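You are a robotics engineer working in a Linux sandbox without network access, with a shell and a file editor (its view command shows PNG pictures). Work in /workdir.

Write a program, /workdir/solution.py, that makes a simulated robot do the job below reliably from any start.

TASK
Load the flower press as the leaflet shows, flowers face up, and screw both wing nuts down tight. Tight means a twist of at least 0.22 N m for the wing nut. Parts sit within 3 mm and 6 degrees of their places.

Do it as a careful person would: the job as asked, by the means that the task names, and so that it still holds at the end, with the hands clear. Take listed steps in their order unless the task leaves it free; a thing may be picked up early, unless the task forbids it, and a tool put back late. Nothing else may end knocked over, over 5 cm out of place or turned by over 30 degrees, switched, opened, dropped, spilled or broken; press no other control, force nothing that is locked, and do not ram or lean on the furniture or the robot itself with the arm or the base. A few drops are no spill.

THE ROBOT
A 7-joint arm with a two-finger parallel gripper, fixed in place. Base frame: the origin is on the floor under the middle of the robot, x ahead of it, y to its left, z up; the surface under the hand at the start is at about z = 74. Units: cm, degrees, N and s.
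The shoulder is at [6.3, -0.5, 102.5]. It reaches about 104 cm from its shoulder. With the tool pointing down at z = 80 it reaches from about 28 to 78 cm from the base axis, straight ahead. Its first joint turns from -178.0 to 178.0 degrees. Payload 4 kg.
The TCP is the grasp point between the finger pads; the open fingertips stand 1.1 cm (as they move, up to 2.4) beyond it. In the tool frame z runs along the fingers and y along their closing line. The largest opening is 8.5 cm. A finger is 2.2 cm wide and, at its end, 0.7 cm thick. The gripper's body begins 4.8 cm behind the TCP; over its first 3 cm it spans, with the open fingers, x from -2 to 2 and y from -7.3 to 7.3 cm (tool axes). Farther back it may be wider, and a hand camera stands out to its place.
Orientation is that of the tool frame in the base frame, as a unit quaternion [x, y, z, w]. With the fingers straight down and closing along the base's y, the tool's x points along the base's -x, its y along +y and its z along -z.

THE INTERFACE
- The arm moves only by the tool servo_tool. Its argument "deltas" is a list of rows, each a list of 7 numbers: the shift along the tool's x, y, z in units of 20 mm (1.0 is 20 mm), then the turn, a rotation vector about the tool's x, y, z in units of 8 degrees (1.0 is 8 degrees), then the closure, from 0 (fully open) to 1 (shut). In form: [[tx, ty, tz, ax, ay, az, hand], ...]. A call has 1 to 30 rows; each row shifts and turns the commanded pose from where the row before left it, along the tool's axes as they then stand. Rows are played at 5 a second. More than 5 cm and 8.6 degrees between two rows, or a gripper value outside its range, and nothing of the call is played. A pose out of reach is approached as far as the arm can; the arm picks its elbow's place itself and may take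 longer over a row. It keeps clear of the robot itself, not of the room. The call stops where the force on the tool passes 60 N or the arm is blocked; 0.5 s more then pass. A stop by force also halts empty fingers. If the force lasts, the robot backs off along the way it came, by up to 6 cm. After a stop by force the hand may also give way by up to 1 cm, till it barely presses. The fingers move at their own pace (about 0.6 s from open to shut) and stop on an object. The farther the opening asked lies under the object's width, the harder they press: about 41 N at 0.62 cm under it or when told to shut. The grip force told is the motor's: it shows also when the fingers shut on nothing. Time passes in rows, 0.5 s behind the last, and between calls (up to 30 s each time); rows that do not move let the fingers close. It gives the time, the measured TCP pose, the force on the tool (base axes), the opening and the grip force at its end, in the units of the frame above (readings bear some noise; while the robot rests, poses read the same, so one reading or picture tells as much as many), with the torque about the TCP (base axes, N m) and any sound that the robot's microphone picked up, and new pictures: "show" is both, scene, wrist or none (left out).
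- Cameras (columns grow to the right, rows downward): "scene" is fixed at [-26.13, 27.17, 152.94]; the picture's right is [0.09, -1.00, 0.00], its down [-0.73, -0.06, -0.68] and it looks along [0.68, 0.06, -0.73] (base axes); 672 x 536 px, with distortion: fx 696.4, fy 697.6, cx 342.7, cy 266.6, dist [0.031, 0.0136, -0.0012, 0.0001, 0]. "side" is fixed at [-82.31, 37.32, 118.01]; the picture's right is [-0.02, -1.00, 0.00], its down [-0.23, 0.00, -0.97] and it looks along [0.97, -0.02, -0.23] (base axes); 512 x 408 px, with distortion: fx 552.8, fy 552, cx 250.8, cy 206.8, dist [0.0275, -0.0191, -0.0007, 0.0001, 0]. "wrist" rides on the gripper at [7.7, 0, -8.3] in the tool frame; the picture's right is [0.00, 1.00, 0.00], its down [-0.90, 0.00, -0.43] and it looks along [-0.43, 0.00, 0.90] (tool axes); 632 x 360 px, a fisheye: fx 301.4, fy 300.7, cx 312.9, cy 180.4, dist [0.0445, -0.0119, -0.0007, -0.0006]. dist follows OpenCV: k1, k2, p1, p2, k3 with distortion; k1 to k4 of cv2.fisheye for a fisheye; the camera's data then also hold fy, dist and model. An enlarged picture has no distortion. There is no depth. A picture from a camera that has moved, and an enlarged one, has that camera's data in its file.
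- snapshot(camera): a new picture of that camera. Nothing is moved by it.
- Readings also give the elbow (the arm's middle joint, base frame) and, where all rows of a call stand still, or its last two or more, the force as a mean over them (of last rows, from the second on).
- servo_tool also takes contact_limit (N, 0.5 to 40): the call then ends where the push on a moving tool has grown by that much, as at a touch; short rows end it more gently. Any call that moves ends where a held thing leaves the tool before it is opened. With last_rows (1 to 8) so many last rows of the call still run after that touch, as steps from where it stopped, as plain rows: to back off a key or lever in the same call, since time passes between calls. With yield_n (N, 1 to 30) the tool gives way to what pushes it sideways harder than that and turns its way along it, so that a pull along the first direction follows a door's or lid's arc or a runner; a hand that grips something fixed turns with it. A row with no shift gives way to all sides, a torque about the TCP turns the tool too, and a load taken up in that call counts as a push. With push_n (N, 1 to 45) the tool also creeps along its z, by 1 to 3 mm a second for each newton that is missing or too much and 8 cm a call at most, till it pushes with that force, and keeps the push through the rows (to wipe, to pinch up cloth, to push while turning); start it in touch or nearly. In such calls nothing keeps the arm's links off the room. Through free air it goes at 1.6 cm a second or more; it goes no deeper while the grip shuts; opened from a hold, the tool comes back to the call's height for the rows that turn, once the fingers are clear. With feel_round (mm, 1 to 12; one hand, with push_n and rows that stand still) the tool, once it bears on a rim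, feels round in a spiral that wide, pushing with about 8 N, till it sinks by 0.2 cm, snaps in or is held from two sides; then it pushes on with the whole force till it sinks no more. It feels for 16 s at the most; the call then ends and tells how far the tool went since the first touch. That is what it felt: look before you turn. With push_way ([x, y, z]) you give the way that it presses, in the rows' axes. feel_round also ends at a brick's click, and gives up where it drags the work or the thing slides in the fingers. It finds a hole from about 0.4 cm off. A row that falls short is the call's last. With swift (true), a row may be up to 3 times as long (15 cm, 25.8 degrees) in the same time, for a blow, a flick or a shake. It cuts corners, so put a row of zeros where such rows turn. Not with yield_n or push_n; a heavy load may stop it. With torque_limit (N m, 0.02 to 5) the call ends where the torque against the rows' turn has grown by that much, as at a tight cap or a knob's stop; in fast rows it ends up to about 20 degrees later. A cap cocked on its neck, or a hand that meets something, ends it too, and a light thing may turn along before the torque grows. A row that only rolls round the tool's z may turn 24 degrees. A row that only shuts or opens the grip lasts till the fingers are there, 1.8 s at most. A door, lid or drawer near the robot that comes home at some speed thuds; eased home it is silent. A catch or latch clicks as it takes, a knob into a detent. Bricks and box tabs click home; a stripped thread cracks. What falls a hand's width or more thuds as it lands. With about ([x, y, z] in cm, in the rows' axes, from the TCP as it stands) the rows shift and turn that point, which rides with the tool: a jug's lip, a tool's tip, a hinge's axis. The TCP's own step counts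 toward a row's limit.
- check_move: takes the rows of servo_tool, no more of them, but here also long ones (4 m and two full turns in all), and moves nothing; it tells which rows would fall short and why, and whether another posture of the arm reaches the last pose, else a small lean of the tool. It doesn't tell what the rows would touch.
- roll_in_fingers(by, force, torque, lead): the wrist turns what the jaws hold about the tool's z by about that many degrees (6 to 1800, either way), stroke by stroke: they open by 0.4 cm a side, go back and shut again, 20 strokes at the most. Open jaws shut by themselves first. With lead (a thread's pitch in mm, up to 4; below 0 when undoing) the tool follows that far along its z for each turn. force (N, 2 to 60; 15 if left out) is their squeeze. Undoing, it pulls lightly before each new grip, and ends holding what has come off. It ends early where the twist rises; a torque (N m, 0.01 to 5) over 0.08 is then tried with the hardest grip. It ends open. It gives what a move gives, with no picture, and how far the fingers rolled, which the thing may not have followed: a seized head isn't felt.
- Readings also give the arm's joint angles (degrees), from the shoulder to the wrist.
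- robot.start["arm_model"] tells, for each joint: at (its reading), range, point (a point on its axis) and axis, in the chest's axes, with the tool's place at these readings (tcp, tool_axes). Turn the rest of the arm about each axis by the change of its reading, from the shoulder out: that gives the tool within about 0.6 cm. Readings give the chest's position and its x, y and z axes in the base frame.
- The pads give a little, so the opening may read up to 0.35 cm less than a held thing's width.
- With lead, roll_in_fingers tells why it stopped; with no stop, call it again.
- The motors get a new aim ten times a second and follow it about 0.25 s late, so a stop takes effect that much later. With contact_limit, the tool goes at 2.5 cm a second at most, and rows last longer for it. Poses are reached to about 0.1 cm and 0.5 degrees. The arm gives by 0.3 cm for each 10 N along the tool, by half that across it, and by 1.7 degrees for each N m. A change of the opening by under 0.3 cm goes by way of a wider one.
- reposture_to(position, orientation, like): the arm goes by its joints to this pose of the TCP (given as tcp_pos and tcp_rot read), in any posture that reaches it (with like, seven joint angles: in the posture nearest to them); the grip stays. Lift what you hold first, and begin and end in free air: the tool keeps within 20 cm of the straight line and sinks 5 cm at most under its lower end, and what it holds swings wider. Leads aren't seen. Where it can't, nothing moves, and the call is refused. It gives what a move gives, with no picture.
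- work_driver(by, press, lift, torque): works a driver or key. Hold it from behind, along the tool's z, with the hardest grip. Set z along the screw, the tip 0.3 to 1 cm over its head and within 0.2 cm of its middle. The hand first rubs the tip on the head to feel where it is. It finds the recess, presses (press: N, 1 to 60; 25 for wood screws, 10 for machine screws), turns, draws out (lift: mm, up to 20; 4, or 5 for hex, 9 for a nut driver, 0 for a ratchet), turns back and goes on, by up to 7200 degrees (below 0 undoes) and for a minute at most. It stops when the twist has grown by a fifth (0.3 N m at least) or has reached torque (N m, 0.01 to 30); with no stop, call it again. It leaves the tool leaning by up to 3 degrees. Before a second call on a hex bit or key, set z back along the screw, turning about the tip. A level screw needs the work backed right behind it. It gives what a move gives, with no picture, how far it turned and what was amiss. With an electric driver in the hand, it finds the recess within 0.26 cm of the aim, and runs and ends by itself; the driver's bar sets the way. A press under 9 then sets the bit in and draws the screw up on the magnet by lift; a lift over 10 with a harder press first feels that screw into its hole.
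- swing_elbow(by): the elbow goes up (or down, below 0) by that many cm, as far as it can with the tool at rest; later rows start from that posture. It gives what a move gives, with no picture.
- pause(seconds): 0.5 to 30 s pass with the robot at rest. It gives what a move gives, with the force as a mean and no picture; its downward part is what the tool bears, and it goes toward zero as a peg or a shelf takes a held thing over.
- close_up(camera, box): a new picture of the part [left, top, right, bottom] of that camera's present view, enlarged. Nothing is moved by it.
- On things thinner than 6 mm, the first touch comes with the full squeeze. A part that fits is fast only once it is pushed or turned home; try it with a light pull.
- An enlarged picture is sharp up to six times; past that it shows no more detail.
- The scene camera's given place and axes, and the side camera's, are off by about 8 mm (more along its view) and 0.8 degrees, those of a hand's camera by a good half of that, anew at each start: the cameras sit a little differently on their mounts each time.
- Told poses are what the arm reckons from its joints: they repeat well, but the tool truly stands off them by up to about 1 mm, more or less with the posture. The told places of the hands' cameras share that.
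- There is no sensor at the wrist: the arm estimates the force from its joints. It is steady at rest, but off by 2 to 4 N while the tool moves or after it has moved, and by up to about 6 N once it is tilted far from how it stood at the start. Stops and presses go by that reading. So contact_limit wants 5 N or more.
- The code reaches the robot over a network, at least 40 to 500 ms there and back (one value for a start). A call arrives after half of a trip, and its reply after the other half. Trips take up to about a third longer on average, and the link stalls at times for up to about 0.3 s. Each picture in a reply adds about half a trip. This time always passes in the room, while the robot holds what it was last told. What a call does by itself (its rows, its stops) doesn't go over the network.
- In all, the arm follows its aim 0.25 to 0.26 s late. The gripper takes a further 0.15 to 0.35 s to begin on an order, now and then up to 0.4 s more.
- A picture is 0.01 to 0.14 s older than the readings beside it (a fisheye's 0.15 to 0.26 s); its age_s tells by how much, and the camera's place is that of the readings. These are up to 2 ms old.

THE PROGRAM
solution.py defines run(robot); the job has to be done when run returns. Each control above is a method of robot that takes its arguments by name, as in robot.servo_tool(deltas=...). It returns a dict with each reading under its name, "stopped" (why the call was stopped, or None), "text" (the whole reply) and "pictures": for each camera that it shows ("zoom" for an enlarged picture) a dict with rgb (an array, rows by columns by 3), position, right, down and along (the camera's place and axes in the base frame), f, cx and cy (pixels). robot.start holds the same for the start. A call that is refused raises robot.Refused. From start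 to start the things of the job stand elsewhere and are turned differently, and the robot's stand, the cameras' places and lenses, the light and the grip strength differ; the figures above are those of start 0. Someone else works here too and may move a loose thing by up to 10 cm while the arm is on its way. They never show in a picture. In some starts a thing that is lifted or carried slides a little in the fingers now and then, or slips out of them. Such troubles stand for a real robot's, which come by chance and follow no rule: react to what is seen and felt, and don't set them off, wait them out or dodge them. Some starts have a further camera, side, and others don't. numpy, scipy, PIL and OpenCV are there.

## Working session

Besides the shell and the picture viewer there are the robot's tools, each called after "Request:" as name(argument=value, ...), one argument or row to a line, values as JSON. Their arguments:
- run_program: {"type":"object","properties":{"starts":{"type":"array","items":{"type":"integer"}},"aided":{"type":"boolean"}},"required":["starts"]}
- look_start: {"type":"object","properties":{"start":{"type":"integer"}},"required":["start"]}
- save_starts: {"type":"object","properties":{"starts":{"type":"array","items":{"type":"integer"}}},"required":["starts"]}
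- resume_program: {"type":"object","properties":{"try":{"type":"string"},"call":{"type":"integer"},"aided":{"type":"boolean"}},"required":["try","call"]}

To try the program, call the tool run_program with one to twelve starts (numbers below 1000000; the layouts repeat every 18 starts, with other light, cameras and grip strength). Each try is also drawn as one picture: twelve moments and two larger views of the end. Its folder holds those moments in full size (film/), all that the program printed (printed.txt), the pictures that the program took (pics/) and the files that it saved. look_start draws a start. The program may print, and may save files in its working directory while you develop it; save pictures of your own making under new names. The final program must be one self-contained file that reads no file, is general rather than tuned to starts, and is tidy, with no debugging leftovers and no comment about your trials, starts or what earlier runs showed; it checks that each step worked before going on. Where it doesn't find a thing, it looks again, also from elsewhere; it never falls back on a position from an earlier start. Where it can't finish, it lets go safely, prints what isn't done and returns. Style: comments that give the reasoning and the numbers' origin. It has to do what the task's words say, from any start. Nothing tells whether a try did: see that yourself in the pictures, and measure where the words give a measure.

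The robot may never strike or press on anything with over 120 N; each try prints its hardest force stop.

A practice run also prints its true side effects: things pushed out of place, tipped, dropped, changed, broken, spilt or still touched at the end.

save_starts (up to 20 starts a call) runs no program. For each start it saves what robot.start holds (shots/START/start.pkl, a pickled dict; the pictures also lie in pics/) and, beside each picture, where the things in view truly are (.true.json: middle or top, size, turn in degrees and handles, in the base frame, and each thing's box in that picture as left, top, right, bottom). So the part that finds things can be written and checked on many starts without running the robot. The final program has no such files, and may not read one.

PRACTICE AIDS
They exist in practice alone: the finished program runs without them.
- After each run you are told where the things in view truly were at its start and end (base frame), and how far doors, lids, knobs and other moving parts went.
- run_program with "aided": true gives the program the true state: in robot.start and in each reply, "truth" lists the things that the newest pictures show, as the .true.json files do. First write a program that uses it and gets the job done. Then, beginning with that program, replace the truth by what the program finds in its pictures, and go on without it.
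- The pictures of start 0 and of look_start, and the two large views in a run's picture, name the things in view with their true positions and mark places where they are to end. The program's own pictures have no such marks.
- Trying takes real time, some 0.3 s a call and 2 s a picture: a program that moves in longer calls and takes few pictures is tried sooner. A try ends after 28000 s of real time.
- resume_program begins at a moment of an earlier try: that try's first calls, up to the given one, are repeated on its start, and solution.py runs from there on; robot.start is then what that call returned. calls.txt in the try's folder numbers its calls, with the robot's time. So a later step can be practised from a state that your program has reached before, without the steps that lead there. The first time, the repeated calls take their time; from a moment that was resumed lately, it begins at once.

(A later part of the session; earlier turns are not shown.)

```bash
cd /workdir; sed -n 1560,2130p solution.py
```

```text
        self.find_studs(attempt)
        for name in SMALL:
            self.note_small(views, name, attempt)

    def find_studs(self, attempt):
        views = self.views_of(apply(self.press, (0, 0, STUD_TOP - 2)), 8.5, attempt=attempt)
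        for view in views:
            view.screens = view.screens[:8]
        at = search(STUDS, self.press, views[0], [0.4, 0.4, 0, 0, 0, 2], 0.06)
        at, share = fit(STUDS, at, views, 0.12, [1, 1, 0.02, 0, 0, 5])
        if share < 0.5:
            raise Setback("the studs do not show clearly")
        self.press = at

    # ------------------------------------------------------------ moving a part

    def seat(self, x):
        """Where the next part comes to rest at this place along the press."""
        under = [THICKNESS.get(name, 0) for name, place in STEPS[:len(self.fitted)] if place in (0, x)]
        return self.press @ shift(x, 0, BASE_THICK + sum(under))

    def release_pose(self, hold, seat, ground):
        """The pose at which the held part is let go on the studs, or None if the hand cannot bring it there.

        A nut is set on the stud's tip. Other parts go down till the fingertips are just over the stack.
        """
        arm, tip = self.arm, self.press[2, 3] + STUD_TOP
        steepest = {"wing nut": 8, "buffer": 30, "washer": 53}.get(hold.name, 45)
        if hold.face_down or angle_between(hold.at[:3, 2], -EZ) > steepest:
            return None
        if hold.name == "wing nut":
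            at = shift(z=tip - seat[2, 3]) @ seat
            return at @ turn(EZ, arm.roll(hold.tool(at)) - FIRST_ROLL)
        options = [seat] if hold.name in PLATES else [seat @ turn(EZ, way) for way in range(0, 360, 20)]
        for at in sorted(options, key=lambda at: angle_between(hold.tool(at)[:3, 0], arm.tool[:3, 0])):
            at = shift(z=max(0.0, hold.lift(ground, at)) + 0.1) @ at
            if at[2, 3] < tip - 0.3 and all(arm.reaches(shift(z=z) @ hold.tool(at), 140) for z in (0, 6)):
                return at
        return None

    def tipping_pose(self, hold, ground):
        """The tool's pose that stands a plate on a free riser at the least slant, its other face up; or None.

        The hand has to hold it at one end and to lean away from the other. By leaning the opposite way it then
        turns the plate well past the vertical.
        """
        along, across, _ = hold.at[2, :3]
        free_end = hold.at @ shift(7.5 * np.sign(along)) @ turn(EY if along > 0 else EX, 180)  # its x toward the hand
        if abs(along) < 0.6 or abs(across) > 0.1 or np.linalg.norm(free_end[:3, 3]) < 13:
            return None
        places = self.free_places(hold, ground)
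        for slant, place in itertools.product(range(45, 76, 5), places):
            tool = place @ shift(RISER[0] + 0.8, 0, 0.1) @ turn(EY, -slant) @ inverse(free_end)
            if ground.hand_lift(tool, hold.opening) < -1 and all(self.arm.reaches(shift(z=z) @ tool) for z in (0, 6)):
                return tool
        return None

    def free_places(self, hold, ground):
        """Where the held part can be set down: a plate on a riser, a small part in the board's near middle."""
        if hold.name in PLATES:
            places = [self.board @ level((x, y, RISER_HEIGHT), way) for x, y in RISERS for way in (0, 180)]
            return [place for place in places if ground.lift(place, hold.shape.corners * (1, 1, 0), 0.8) < 0.1]
        places = [self.board @ shift(x, y) for x in range(-12, 13, 2) for y in range(-18, 3, 2)]
        return [place for place in places if ground.lift(place, np.zeros((1, 3)), 2.8) < 0.1]

    @staticmethod
    def find_again(part, views, least=SEEN):
        """Betters a loose part's pose by close-ups; returns the step from the old pose to the new."""
        at, share = best_of(fit(part.shape, at, [view], 0.2, [1, 1, 1, 5, 5, 5 * (part.name not in RINGS)])
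                            for view in views
                            for at in (part.at, search(part.shape, part.at, view, [0.3, 0.3, 0.3, 0, 0, 0], 0.07)))
        if share < least:
            raise Setback(f"the {part.name} is no longer where it was")
        step, part.at = levelled(at) @ inverse(part.at), levelled(at)
        return step

    def shove(self, part):
        """Pushes a part with the shut fingers to where it has more room; says whether the hand could do that."""
        arm = self.arm
        arm.grip(OPEN)
        self.find_again(part, self.views_of(part.middle, part.shape.radius + 1.5, without=part))
        push = choose_push(part, arm, self.ground_under(part))
        if push is None:
            return False
        start, step = push
        self.tried.append(start)
        arm.grip(SHUT)
        self.travel(shift(z=4) @ start)
        if arm.creep(shift(z=0.15) @ start):
            raise Setback(f"the fingers met something behind the {part.name}")
        arm.settle(shift(z=-0.05) @ start, tries=3)  # the fingertips graze the ground, or they would pass over a washer
        arm.creep(shift(*step) @ arm.tool, limit=12)
        part.at = shift(*(arm.tool - start)[:2, 3]) @ part.at
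        back = shift(*0.2 * EZ - 0.4 * unit(step)) @ arm.tool
        arm.go(back, shift(z=3.8) @ back, stride=1)
        return True

    def take(self, part, seat):
        arm, ground = self.arm, self.ground_under(part)

        def next_step(hold):
            tool = hold.tool(part.at)
            cost = 1.5 * sum(distance(tool, other) < 1.2 and angle_between(tool[:3, 1], other[:3, 1]) < 6
                             for other in self.tried)
            if self.release_pose(hold, seat, ground) is not None:
                return cost
            if hold.face_down:
                return cost + 8 * (self.tipping_pose(hold, ground) is None)
            lean = hold.lean_left()
            return cost + (10 if lean is None else 1.5 + lean / 16)

        # The rounded fingertips slip off a long edge that lies on the board if the plate leans by over 26 degrees.
        # So every other try at such a plate is a push.
        steep = (part.name in PLATES and 0.44 < abs(part.at[2, 1]) < 0.75
                 and apply(part.at, part.shape.corners)[:, 2].min() < self.board[2, 3] + 0.3)
        grasp = choose_grasp(part, arm, ground, next_step)
        if (grasp is None or steep and len(self.tried) % 2) and self.shove(part):
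            raise Setback(f"the {part.name} lay badly and was pushed, so it has to be found anew")
        if grasp is None:
            raise Setback(f"there is no room to take the {part.name}")
        hold, tool = grasp
        self.tried.append(hold.tool(part.at))
        arm.grip(hold.opening)
        self.travel(tool @ shift(z=-3))
        view = self.look(part.middle, part.shape.radius + 1, without=part)
        # On its riser a plate meets 0.94 of its edges or more, and still 0.7 if it has been slid along.
        tool = self.find_again(part, [view], 0.8 if part.name in PLATES and len(self.tried) == 1 else SEEN) @ tool
        if arm.creep(tool @ shift(z=-0.15)):
            raise Setback(f"the fingers met something on the way to the {part.name}")
        # A toppled nut's wings lie so low that the fingertips have to graze the ground. It is held by its edges
        # only, and would spring from a hard grip.
        toppled = part.name == "wing nut" and tilt_of(part.at) > 75
        arm.settle(shift(z=-0.1 * toppled) @ tool)
        arm.grip(hold.width - (LIGHT_SQUEEZE if toppled else SQUEEZE[part.name]))
        if not arm.gripping or abs(arm.gap - hold.width) > 0.5:
            raise Setback(f"the fingers did not close on the {part.name}")
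        error = inverse(arm.tool) @ tool
        hold.at = shift(error[0, 3], 0, error[2, 3]) @ hold.at
        self.loose.remove(part)
        self.held = hold
        self.lift_off()

    def lift_off(self):
        """Lifts the part just taken. A plate that hangs on a stud is levelled first, or it would lift the press."""
        arm, hold = self.arm, self.held
        at, ways = arm.tool @ hold.at, []
        for x, stud in itertools.product((-STUD_X, STUD_X), repeat=2):
            hole = apply(at, (x, 0, 0))
            if hold.name in PLATES and np.linalg.norm((hole - self.seat(stud)[:3, 3])[:2]) < 0.5:
                top = apply(at, hold.shape.corners)[:, 2].max()
                ways = [hold.tool(level((*hole[:2], top), heading(at[:3, 0])) @ shift(-x))]
        arm.go(*ways, shift(z=3 if ways else 1.5) @ (ways or [arm.tool])[0], stride=1)
        if not arm.gripping:
            raise Setback(f"the {hold.name} has slipped from the fingers")

    def look_in_hand(self):
        """Finds the held part anew, as it may have slid or swung between the pads; returns the view."""
        arm, hold = self.arm, self.held
        if not arm.gripping:
            raise Setback(f"the {hold.name} has slipped from the fingers")
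        plate, at = hold.name in PLATES, arm.tool @ hold.at
        if hold.name in RINGS:  # like the other parts, it then has its y along the closing line
            at = at @ turn(EZ, heading(hold.at[1, :3]) - 90)
        view = arm.look(apply(at, hold.shape.middle) - (0 if plate else 0.8 * EZ), 9 if plate else 3.4)
        closing = np.eye(3)[np.abs(arm.tool[:3, 1] @ at[:3, :3]).argmax()]
        spread = [1, 1, 1, *20 * closing + 4] * np.append(np.ones(5), hold.name not in RINGS)

        def within_pads(poses):
            """A small part's middle is at most half its height off the pads; what looks alike beyond is another."""
            x, _, z = moved(inverse(view.tool) @ poses, [hold.shape.middle])[:, 0].T
            off = np.hypot(np.maximum(np.abs(x) - 1.1, 0), np.maximum(z - fingertip(arm.gap), 0))
            return plate | (off < hold.shape.middle[2] + 0.4)

        fits = [fit(hold.shape, at, [view], 0.2, spread)]
        if fits[0][1] < 0.8:
            swings = [closing * step * (4 if plate else 12) for step in range(-6, 7)]
            for swing in swings + [EZ * spin for spin in (-30, -15, 15, 30) if hold.name == "wing nut"]:
                near = search(hold.shape, at @ nudged(hold.shape, [0, 0, 0, *swing])[0], view,
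                              [*1.5 * (1 - closing), 0, 0, 0], 0.1, within_pads)
                near, share = fit(hold.shape, near, [view], 0.2, spread)
                # A washer swung by 70 degrees has the same outline again, so the smaller swing is preferred.
                fits.append((near, share - 0.002 * angle_between(near[:3, 2], at[:3, 2])))
        found, share = best_of(fits)
        if share < SEEN - 0.1:
            raise Setback(f"the {hold.name} does not show in the hand")
        hold.at = inverse(view.tool) @ found
        return view

    def sight_stud(self, tool, x):
        """From this pose, drawn back till the camera sees past the held part, finds both that and the stud anew."""
        arm, hold = self.arm, self.held
        tip = apply(self.press, raised(circle(0.6, (x, 0), 8), STUD_TOP))
        for _ in range(10):
            eye = (tool @ arm.mount)[:3, 3]
            if not any(solid.placed(tool @ hold.at).hides(tip, eye).any() for solid in hold.shape.solids):
                break
            tool = shift(*-0.3 * unit(tool[:3, 0] * (1, 1, 0))) @ tool
        self.carry(tool)
        view = self.look_in_hand()
        view.screens += [solid.placed(view.tool @ hold.at) for solid in hold.shape.solids]
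        stud = search(STUD, self.press @ shift(x), view, [0.2, 0.2, 0, 0, 0, 0], 0.03)
        stud, share = fit(STUD, stud, [view], 0.06, [1, 1, 0, 0, 0, 0])
        if share > 0.5:
            self.press = stud @ shift(-x)

    def thread_on(self, x):
        """Brings the held part down over the stud or studs; says whether the hand could hold it that way."""
        arm, hold, plate = self.arm, self.held, self.held.name in PLATES
        for aim in AIMS:
            end = self.release_pose(hold, self.seat(x), self.ground())
            if end is None:
                return False

            def tool_at(height):
                """The tool's pose that has the part's underside so far over the studs' tips."""
                return hold.tool(shift(z=self.press[2, 3] + STUD_TOP + height - end[2, 3]) @ end)

            planned = hold.at
            if plate:
                # It comes over the studs end first: a plate that falls on them sideways may turn over.
                along = apply(inverse(self.press), (arm.tool @ hold.at)[:3, 3])[0]
                in_line = arm.drawn_in(shift(*np.sign(along) * 17 * self.press[:3, 0]) @ tool_at(-3))
                self.carry(*([in_line] if abs(along) > 12 else []), tool_at(1.3))
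                self.look_in_hand()
            else:
                self.sight_stud(tool_at(1.5), x)
            if angle_between(hold.at[:3, 2], planned[:3, 2]) > 5:  # it has swung, so the hand leans and looks again
                continue
            end = self.release_pose(hold, self.seat(x), self.ground())
            if end is None:
                return False
            end = shift(*apply(turn(EZ, heading(arm.tool[:3, 0])), (*aim, 0))) @ end
            arm.go(tool_at(0.3), stride=1)
            arm.settle(tool_at(0.25))
            if self.start_nut(x) if hold.name == "wing nut" else self.slide_down(end):
                return True
            arm.go(shift(z=2) @ arm.tool, stride=1)
        raise Setback(f"the {hold.name} does not go onto the studs")

    def slide_down(self, end):
        """Lowers the held part over the studs' tips and on to its end pose; says whether it went on."""
        arm, hold, before = self.arm, self.held, self.held.at
        rest = max(0.0, self.press[2, 3] + STUD_TOP - 1 - end[2, 3])
        # A part that misses a stud is stopped by it, or gives way in the fingers; 1 cm down that shows.
        if arm.creep(hold.tool(shift(z=rest) @ end), stride=0.2, limit=6):
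            return False
        self.look_in_hand()
        gave = apply(hold.at, hold.shape.middle) - apply(before, hold.shape.middle)
        swung = angle_between(hold.at[:3, 2], before[:3, 2])
        if np.linalg.norm(gave) > 0.35 or swung > (2.5 if hold.name in PLATES else 9):
            return False
        hold.at = before
        if rest:
            arm.creep(hold.tool(end))
        return True

    def let_go(self, rise=3):
        """Opens and rises; returns the part as it was left."""
        hold, self.held = self.held, None
        part = self.in_work = Part(hold.name, self.arm.tool @ hold.at, hold.face_down)
        self.arm.grip(hold.opening)
        if rise:
            self.arm.go(shift(z=rise) @ self.arm.tool, stride=1.5)
        return part

    def lay_down(self, seen=True):
        """Sets the held part on a free place, upright if the hand can turn it so far, to take it anew.

        One that was not seen in the hand may have swung and hang down by all its length, so it is carried that
        high, and lowered by touch.
        """
        arm, hold, ground = self.arm, self.held, self.ground()
        if hold.name in PLATES:  # let go at a slant on a riser's edge, it tips down onto the riser
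< truncated lines 274-278 >
... robot: the hand can then lean
                # along the board, where it has the most room.
                ways = [pointing_down((0, 0, 0), way) @ pose(hold.at[:3, :3]) for way in (0, 180)]
            else:
                ways = [turn(EZ, way) @ hold.resting(lean) for way in range(0, 360, 30)]
        options = []
        for place, way in itertools.product(self.free_places(hold, ground), ways):
            at = place @ shift(z=0.05 - apply(way, support)[:, 2].min()) @ way
            rise, tool = max(0.0, hold.lift(ground, at)), hold.tool(at)
            if rise < hold.drop + 0.1 and arm.reaches(tool, 135) and arm.reaches(shift(z=6) @ tool, 135):
                cost = (distance(place, self.board @ shift(y=-13)) / 20 + abs(arm.roll(tool)) / 150 + 3 * rise
                        + tilt_of(way) / 5 + angle_between(place[:3, 0], self.board[:3, 0]) / 60)
                options.append((cost, shift(z=rise) @ tool, place))
        if not options:
            raise Setback(f"no free place for the {hold.name}")
        _, tool, place = min(options, key=lambda option: option[0])
        if seen:
            self.carry(arm.drawn_in(shift(z=2) @ tool))
        else:
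            height = self.board[2, 3] + STUD_TOP + 2 * hold.shape.radius + 2
            arm.go(arm.at_height(arm.tool, height), stride=1.5)
            arm.go(arm.at_height(tool, height), stride=2)
        part = self.set_down(tool)
        if hold.name in PLATES:
            part.at = place
        return part

    def set_down(self, tool):
        """Lets go at this pose, or at a touch on the way; leaves along the fingers, as one may be under the part."""
        arm = self.arm
        if not arm.creep(tool):
            arm.settle(tool)
        part = self.let_go(0)
        arm.go(arm.drawn_in(arm.tool @ shift(z=-3)), stride=1)
        return part

    def turn_over(self):
        """Lets the held plate tip onto a riser with its other face up; says whether the hand could do that."""
        arm, tool = self.arm, self.tipping_pose(self.held, self.ground())
        if tool is not None:
            upright = shift(*arm.tool[:3, 3]) @ least_turn(arm.tool[:3, 2], -EZ) @ pose(arm.tool[:3, :3])
            self.carry(arm.drawn_in(upright), shift(z=3) @ tool)
            self.set_down(tool)
        return tool is not None

    def look_at_seat(self, x, radius, attempt):
        """A close-up from over the press; a later attempt has the light from another side."""
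        arm = self.arm
        arm.grip(OPEN)
        way = heading(arm.tool[:3, 0]) if attempt == 0 else heading(self.press[:3, 0]) + 90 * attempt
        for way in (way, way + 90, way + 180):
            over = pointing_down(apply(self.press, (x, 0, STUD_TOP + 7)), way) @ shift(-2)
            if arm.reaches(over, 160):
                break
        self.travel(over)
        return arm.look(apply(self.press, (x, 0, STUD_TOP - 1.5)), radius)

    def check_seated(self, name, x, attempt):
        """The pose of the plate or ring, if it lies on its seat."""
        seat, plate = self.seat(x), name in PLATES
        view = self.look_at_seat(x, 9 if plate else 3, attempt)
        if plate:
            press, share = fit(STUDS, self.press, [view], 0.15, [1, 1, 0, 0, 0, 5])
            if share > 0.5:
                self.press, seat = press, press @ inverse(self.press) @ seat
        at, share = fit(SHAPES[name], seat, [view], 0.15, [1, 1, 0.3, 1, 1, 5 * plate])
        # The part under it has the same outline, so the colour on top has to be the right one as well.
        face = at @ shift(z=THICKNESS[name])
        if plate:
            under = self.fitted[-1].name if self.fitted else "lid"  # the base is of the lid's wood
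            # After a slip it may lean on the studs and cover one side only, so each side is then judged by itself.
            looks = [plate_looks(view, face, sides) for sides in ([[-1], [1]] if attempt else [[-1, 1]])]
            # Glare that leaves no colour, at 240 and over, still spares the flowers.
            right = all(side[0] > np.log(245) or unlike(side, name) < unlike(side, under) for side in looks)
            right &= name == "lid" or (min(side[3] for side in looks) > 0.02) == (name != "felt pad")
        else:
            redness = np.median(sample(tint(view, "buffer"), view.project(apply(face, raised(circle(0.65), 0)))[None]))
            right = (redness > 0.25) == (name == "buffer")
        if share < 0.65 or distance(at, seat) > 0.3 or at[2, 3] < seat[2, 3] - 0.16 or tilt_of(at) > 2.5 or not right:
            raise Setback(f"the {name} does not lie on its seat")
        return seat

    # ------------------------------------------------------------ the wing nuts

    def start_nut(self, x):
        """Presses the held nut lightly on the stud and turns it as far as the wrist goes; says whether it took."""
        arm, axis = self.arm, self.press @ shift(x)

        def turn_about_stud(degrees, **options):
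            start = inverse(axis) @ arm.tool
            steps = np.linspace(0, degrees, int(abs(degrees) / 8) + 2)[1:]
            return arm.follow([axis @ turn(EZ, -step) @ start for step in steps], torque_limit=STOP_TWIST, **options)

        arm.creep(shift(z=-0.45) @ arm.tool, stride=0.15, limit=5)
        if not turn_about_stud(-2 * FIRST_ROLL - 6, push_n=5):
            with contextlib.suppress(Setback):
                at = self.find_nut(x, axis[2, 3] + STUD_TOP - 0.3)
                if at[2, 3] < axis[2, 3] + STUD_TOP - 0.12:  # the stud's tip is in its hole
                    self.held.at = inverse(arm.tool) @ at
                    return True
        turn_about_stud(FIRST_ROLL - arm.roll(arm.tool))  # off the thread again, or lifting it would lift the press
        return False

    def on_stud(self, at):
        """Whether a nut at this pose sits square on a stud. It may then be on the thread, and must not be lifted."""
        x, y, z = apply(inverse(self.press), at[:3, 3])
        return tilt_of(at) < 8 and np.hypot(abs(x) - STUD_X, y) < 0.4 and z > STACK_TOP - 0.5

    def find_nut(self, x, z, view=None):
        """The pose of the nut that sits on this stud at about this height."""
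        shape, place = SHAPES["wing nut"], np.append(self.seat(x)[:2, 3], z)
        view = view or self.arm.look(place + 0.8 * EZ, 3)
        # A held nut turns by no more than 34 degrees between the pads; at other headings they would hide its wings.
        ways = heading((view.tool @ self.held.at)[:3, 0]) + np.array([-30, 0, 30]) if self.held else range(0, 180, 30)
        # The arm's error changes by up to 2 mm as the wrist rolls, so the nut is also sought to the sides.
        guesses = [search(shape, level(place, way), view, [0.21, 0.21, 0.51, 0, 0, 16], 0.1) for way in ways]
        at, share = best_of(fit(shape, guess, [view], 0.15, [1, 1, 1, 5, 5, 20]) for guess in guesses)
        if share < SEEN or not self.on_stud(at):
            raise Setback("the wing nut does not sit square on its stud")
        return at

    def stroke(self, x, at, end, step, **options):
        """Turns the nut by about half a turn, till the wrist's roll is at end; returns its pose and if it bound.

        The fingers take it by the hub, with the wings between them: where the hub slips, the pads' edges
        drive the wings.
        """
        arm = self.arm
        tool = pointing_down((*self.seat(x)[:2, 3], at[2, 3] + 0.3 + fingertip(2 * HUB_RADIUS)), heading(at[:3, 0]))
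        if not 60 <= (end - arm.roll(tool)) * np.sign(end) < 240:
            tool = tool @ turn(EZ, 180)
        if distance(arm.tool, tool) > 1:
            self.travel(shift(z=2.5) @ tool)
            arm.creep(tool)
        else:
            arm.roll_by(arm.roll(tool) - arm.roll(arm.tool))
        arm.settle(tool, within=0.07)
        arm.grip(0)
        if abs(arm.gap - 2 * HUB_RADIUS) > 0.6:
            raise Setback("the fingers did not close on the wing nut's hub")
        bound = arm.roll_by(end - arm.roll(arm.tool), step, **options)
        arm.grip(CLEAR_OF_WINGS)
        return self.find_nut(x, at[2, 3]), bound

    def tighten(self, x, at, stops=2):
        """Screws the nut down till the torque has stopped so many strokes in a row; returns its pose."""
        arm, in_a_row = self.arm, 0
        tip, washer = self.press[2, 3] + STUD_TOP, self.press[2, 3] + STACK_TOP
        arm.grip(CLEAR_OF_WINGS)
        for _ in range(26):  # the 0.9 cm of 1 mm thread take 18 half turns
            # While the nut is high it may not have taken yet, so it is pressed on. Near the washer the rows
            # are short, as a stop takes effect 0.25 s late.
            press = {"push_n": 5} if at[2, 3] > tip - 0.22 else {}
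            step = 22.5 if at[2, 3] > washer + 0.25 else 10
            at, bound = self.stroke(x, at, 90, step, torque_limit=STOP_TWIST, **press)
            in_a_row = in_a_row + 1 if bound else 0
            if in_a_row == stops and at[2, 3] < washer + 0.3:
                arm.go(shift(z=4) @ arm.tool)
                return at
            if in_a_row == 3:  # it binds before it is down, so it is undone, to be started anew
                for _ in range(int((tip - at[2, 3]) / 0.05)):
                    at = self.stroke(x, at, -90, 22.5)[0]
                in_a_row = 0
        raise Setback("the wing nut does not get tight")

    # ------------------------------------------------------------ the whole

    def make_fast(self, attempt, at=None):
        """Notes the next part as fitted if it is on its seat; a nut that is on its stud is screwed down first."""
        name, x = STEPS[len(self.fitted)]
        if name == "wing nut":
            if at is None:
                at = self.find_nut(x, self.seat(x)[2, 3] + 0.4, self.look_at_seat(x, 3, attempt))
            at = self.tighten(x, at)
        else:
            at = self.check_seated(name, x, attempt)
        self.fitted.append(Part(name, at))
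        self.in_work, self.tried = None, []

    def fit_next(self, *parts):
        name, x = STEPS[len(self.fitted)]
        parts = parts or [part for part in self.loose if part.name == name]
        if not parts:
            raise Setback(f"no {name} is in sight")

        def rank(part):
            """One that lies in the way at the stud goes first, else a near one that lies level."""
            away = np.linalg.norm((part.middle - self.seat(x)[:3, 3])[:2])
            return away > 4, away + tilt_of(part.at)

        part = min(parts, key=rank)
        for _ in range(4):
            self.in_work = part
            self.take(part, self.seat(x))
            if part.face_down and self.turn_over():
                part = self.note_fallen(self.wide_views(), name, self.in_work.middle)
                continue
            if self.thread_on(x):
                return self.make_fast(0, self.let_go(0 if name == "wing nut" else 3).at)
            part = self.lay_down()
            if name not in PLATES:
                self.arm.grip(OPEN)
                part = self.inspect(name, part.middle)
            self.loose.append(part)
        raise Setback(f"the {name} cannot be held as it goes on")

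    def free_hand(self):
        """Sets down what the fingers hold, if anything, and rises clear."""
        arm = self.arm
        if self.held and arm.gripping:
            arm.go(arm.drawn_in(shift(z=2) @ arm.tool), stride=1)
            seen = False
            with contextlib.suppress(Setback):
                seen = bool(self.look_in_hand())
            self.lay_down(seen)
        elif self.held:  # it may still hang between the pads
            self.let_go(0)
        if arm.reading["grip_force"] > 1:
            arm.grip(min(arm.gap + 1.1, OPEN))
        if self.board is not None and arm.tool[2, 3] < self.board[2, 3] + CLEAR_HEIGHT - 1:
            back = arm.drawn_in(arm.tool @ shift(z=-2.5))
            arm.go(back, arm.at_height(back, max(back[2, 3], self.board[2, 3] + CLEAR_HEIGHT)), stride=2)

    def withdraw(self):
        """As free_hand; a part for which no free place is found is lowered till it touches, and let go there."""
        try:
            self.free_hand()
        except TROUBLES:
            if self.held and self.arm.gripping:
                self.arm.creep(self.arm.at_height(self.arm.tool, self.board[2, 3]))
                self.let_go()
            self.free_hand()

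    def try_again(self, attempt):
        """After a setback the part may be on its seat after all. If not, it is looked for.

        Every third time all small parts are found anew, as one that was moved may be in the way.
        """
        self.withdraw()
        self.arm.stand_up()
        with contextlib.suppress(Setback):
            return self.make_fast(attempt)
        self.free_hand()
        name, views = STEPS[len(self.fitted)][0], self.wide_views(attempt - 1)
        if attempt % 3 == 0:
            self.lost += [part for part in self.loose if part.name in SMALL and part is not self.in_work]
        if self.in_work and self.in_work not in self.lost:
            self.lost.append(self.in_work)
        self.loose = [part for part in self.loose if part not in self.lost]
        self.check_plates(views)
        for small in SMALL:
            self.note_small(views, small, attempt - 1)
        if name in PLATES and self.missing(name):
            last_seen = self.in_work.middle if self.in_work else self.press[:3, 3]
            return self.fit_next(self.note_fallen(views, name, last_seen))
        if self.missing(name) and attempt < 4:  # its twin could get tangled with it
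            raise Setback(f"a {name} is not in sight")
        self.fit_next()

    def check_first_nut(self, attempt):
        """Drawing down one end of the lid may slacken the nut at the other."""
        self.free_hand()
        at = self.find_nut(-STUD_X, self.fitted[-2].at[2, 3], self.look_at_seat(-STUD_X, 3, attempt))
        self.tighten(-STUD_X, at, stops=1)

    def load(self):
        self.find_board()
        insist(self.prepare, 3)
        while len(self.fitted) < len(STEPS):
            insist(lambda attempt: self.try_again(attempt) if attempt else self.fit_next(), TRIES)
        insist(self.check_first_nut, 3)


def insist(step, tries):
    """Calls step(attempt) till it works."""
    for attempt in range(tries):
        try:
            return step(attempt)
        except TROUBLES as trouble:
            if attempt == tries - 1:
                raise
            print(f"Trying again: {trouble}.")


def run(robot):
    job = Job(robot)
    try:
        job.load()
        print("The press is loaded and both wing nuts are tight.")
    except Exception as trouble:  # whatever went wrong, the hand has to let go and get clear
        left = ", ".join(name for name, _ in STEPS[len(job.fitted):]) or "the last check of the first wing nut"
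        print(f"Stopped: {trouble}. Not done: {left}.")
    with contextlib.suppress(*TROUBLES):
        job.withdraw()
```

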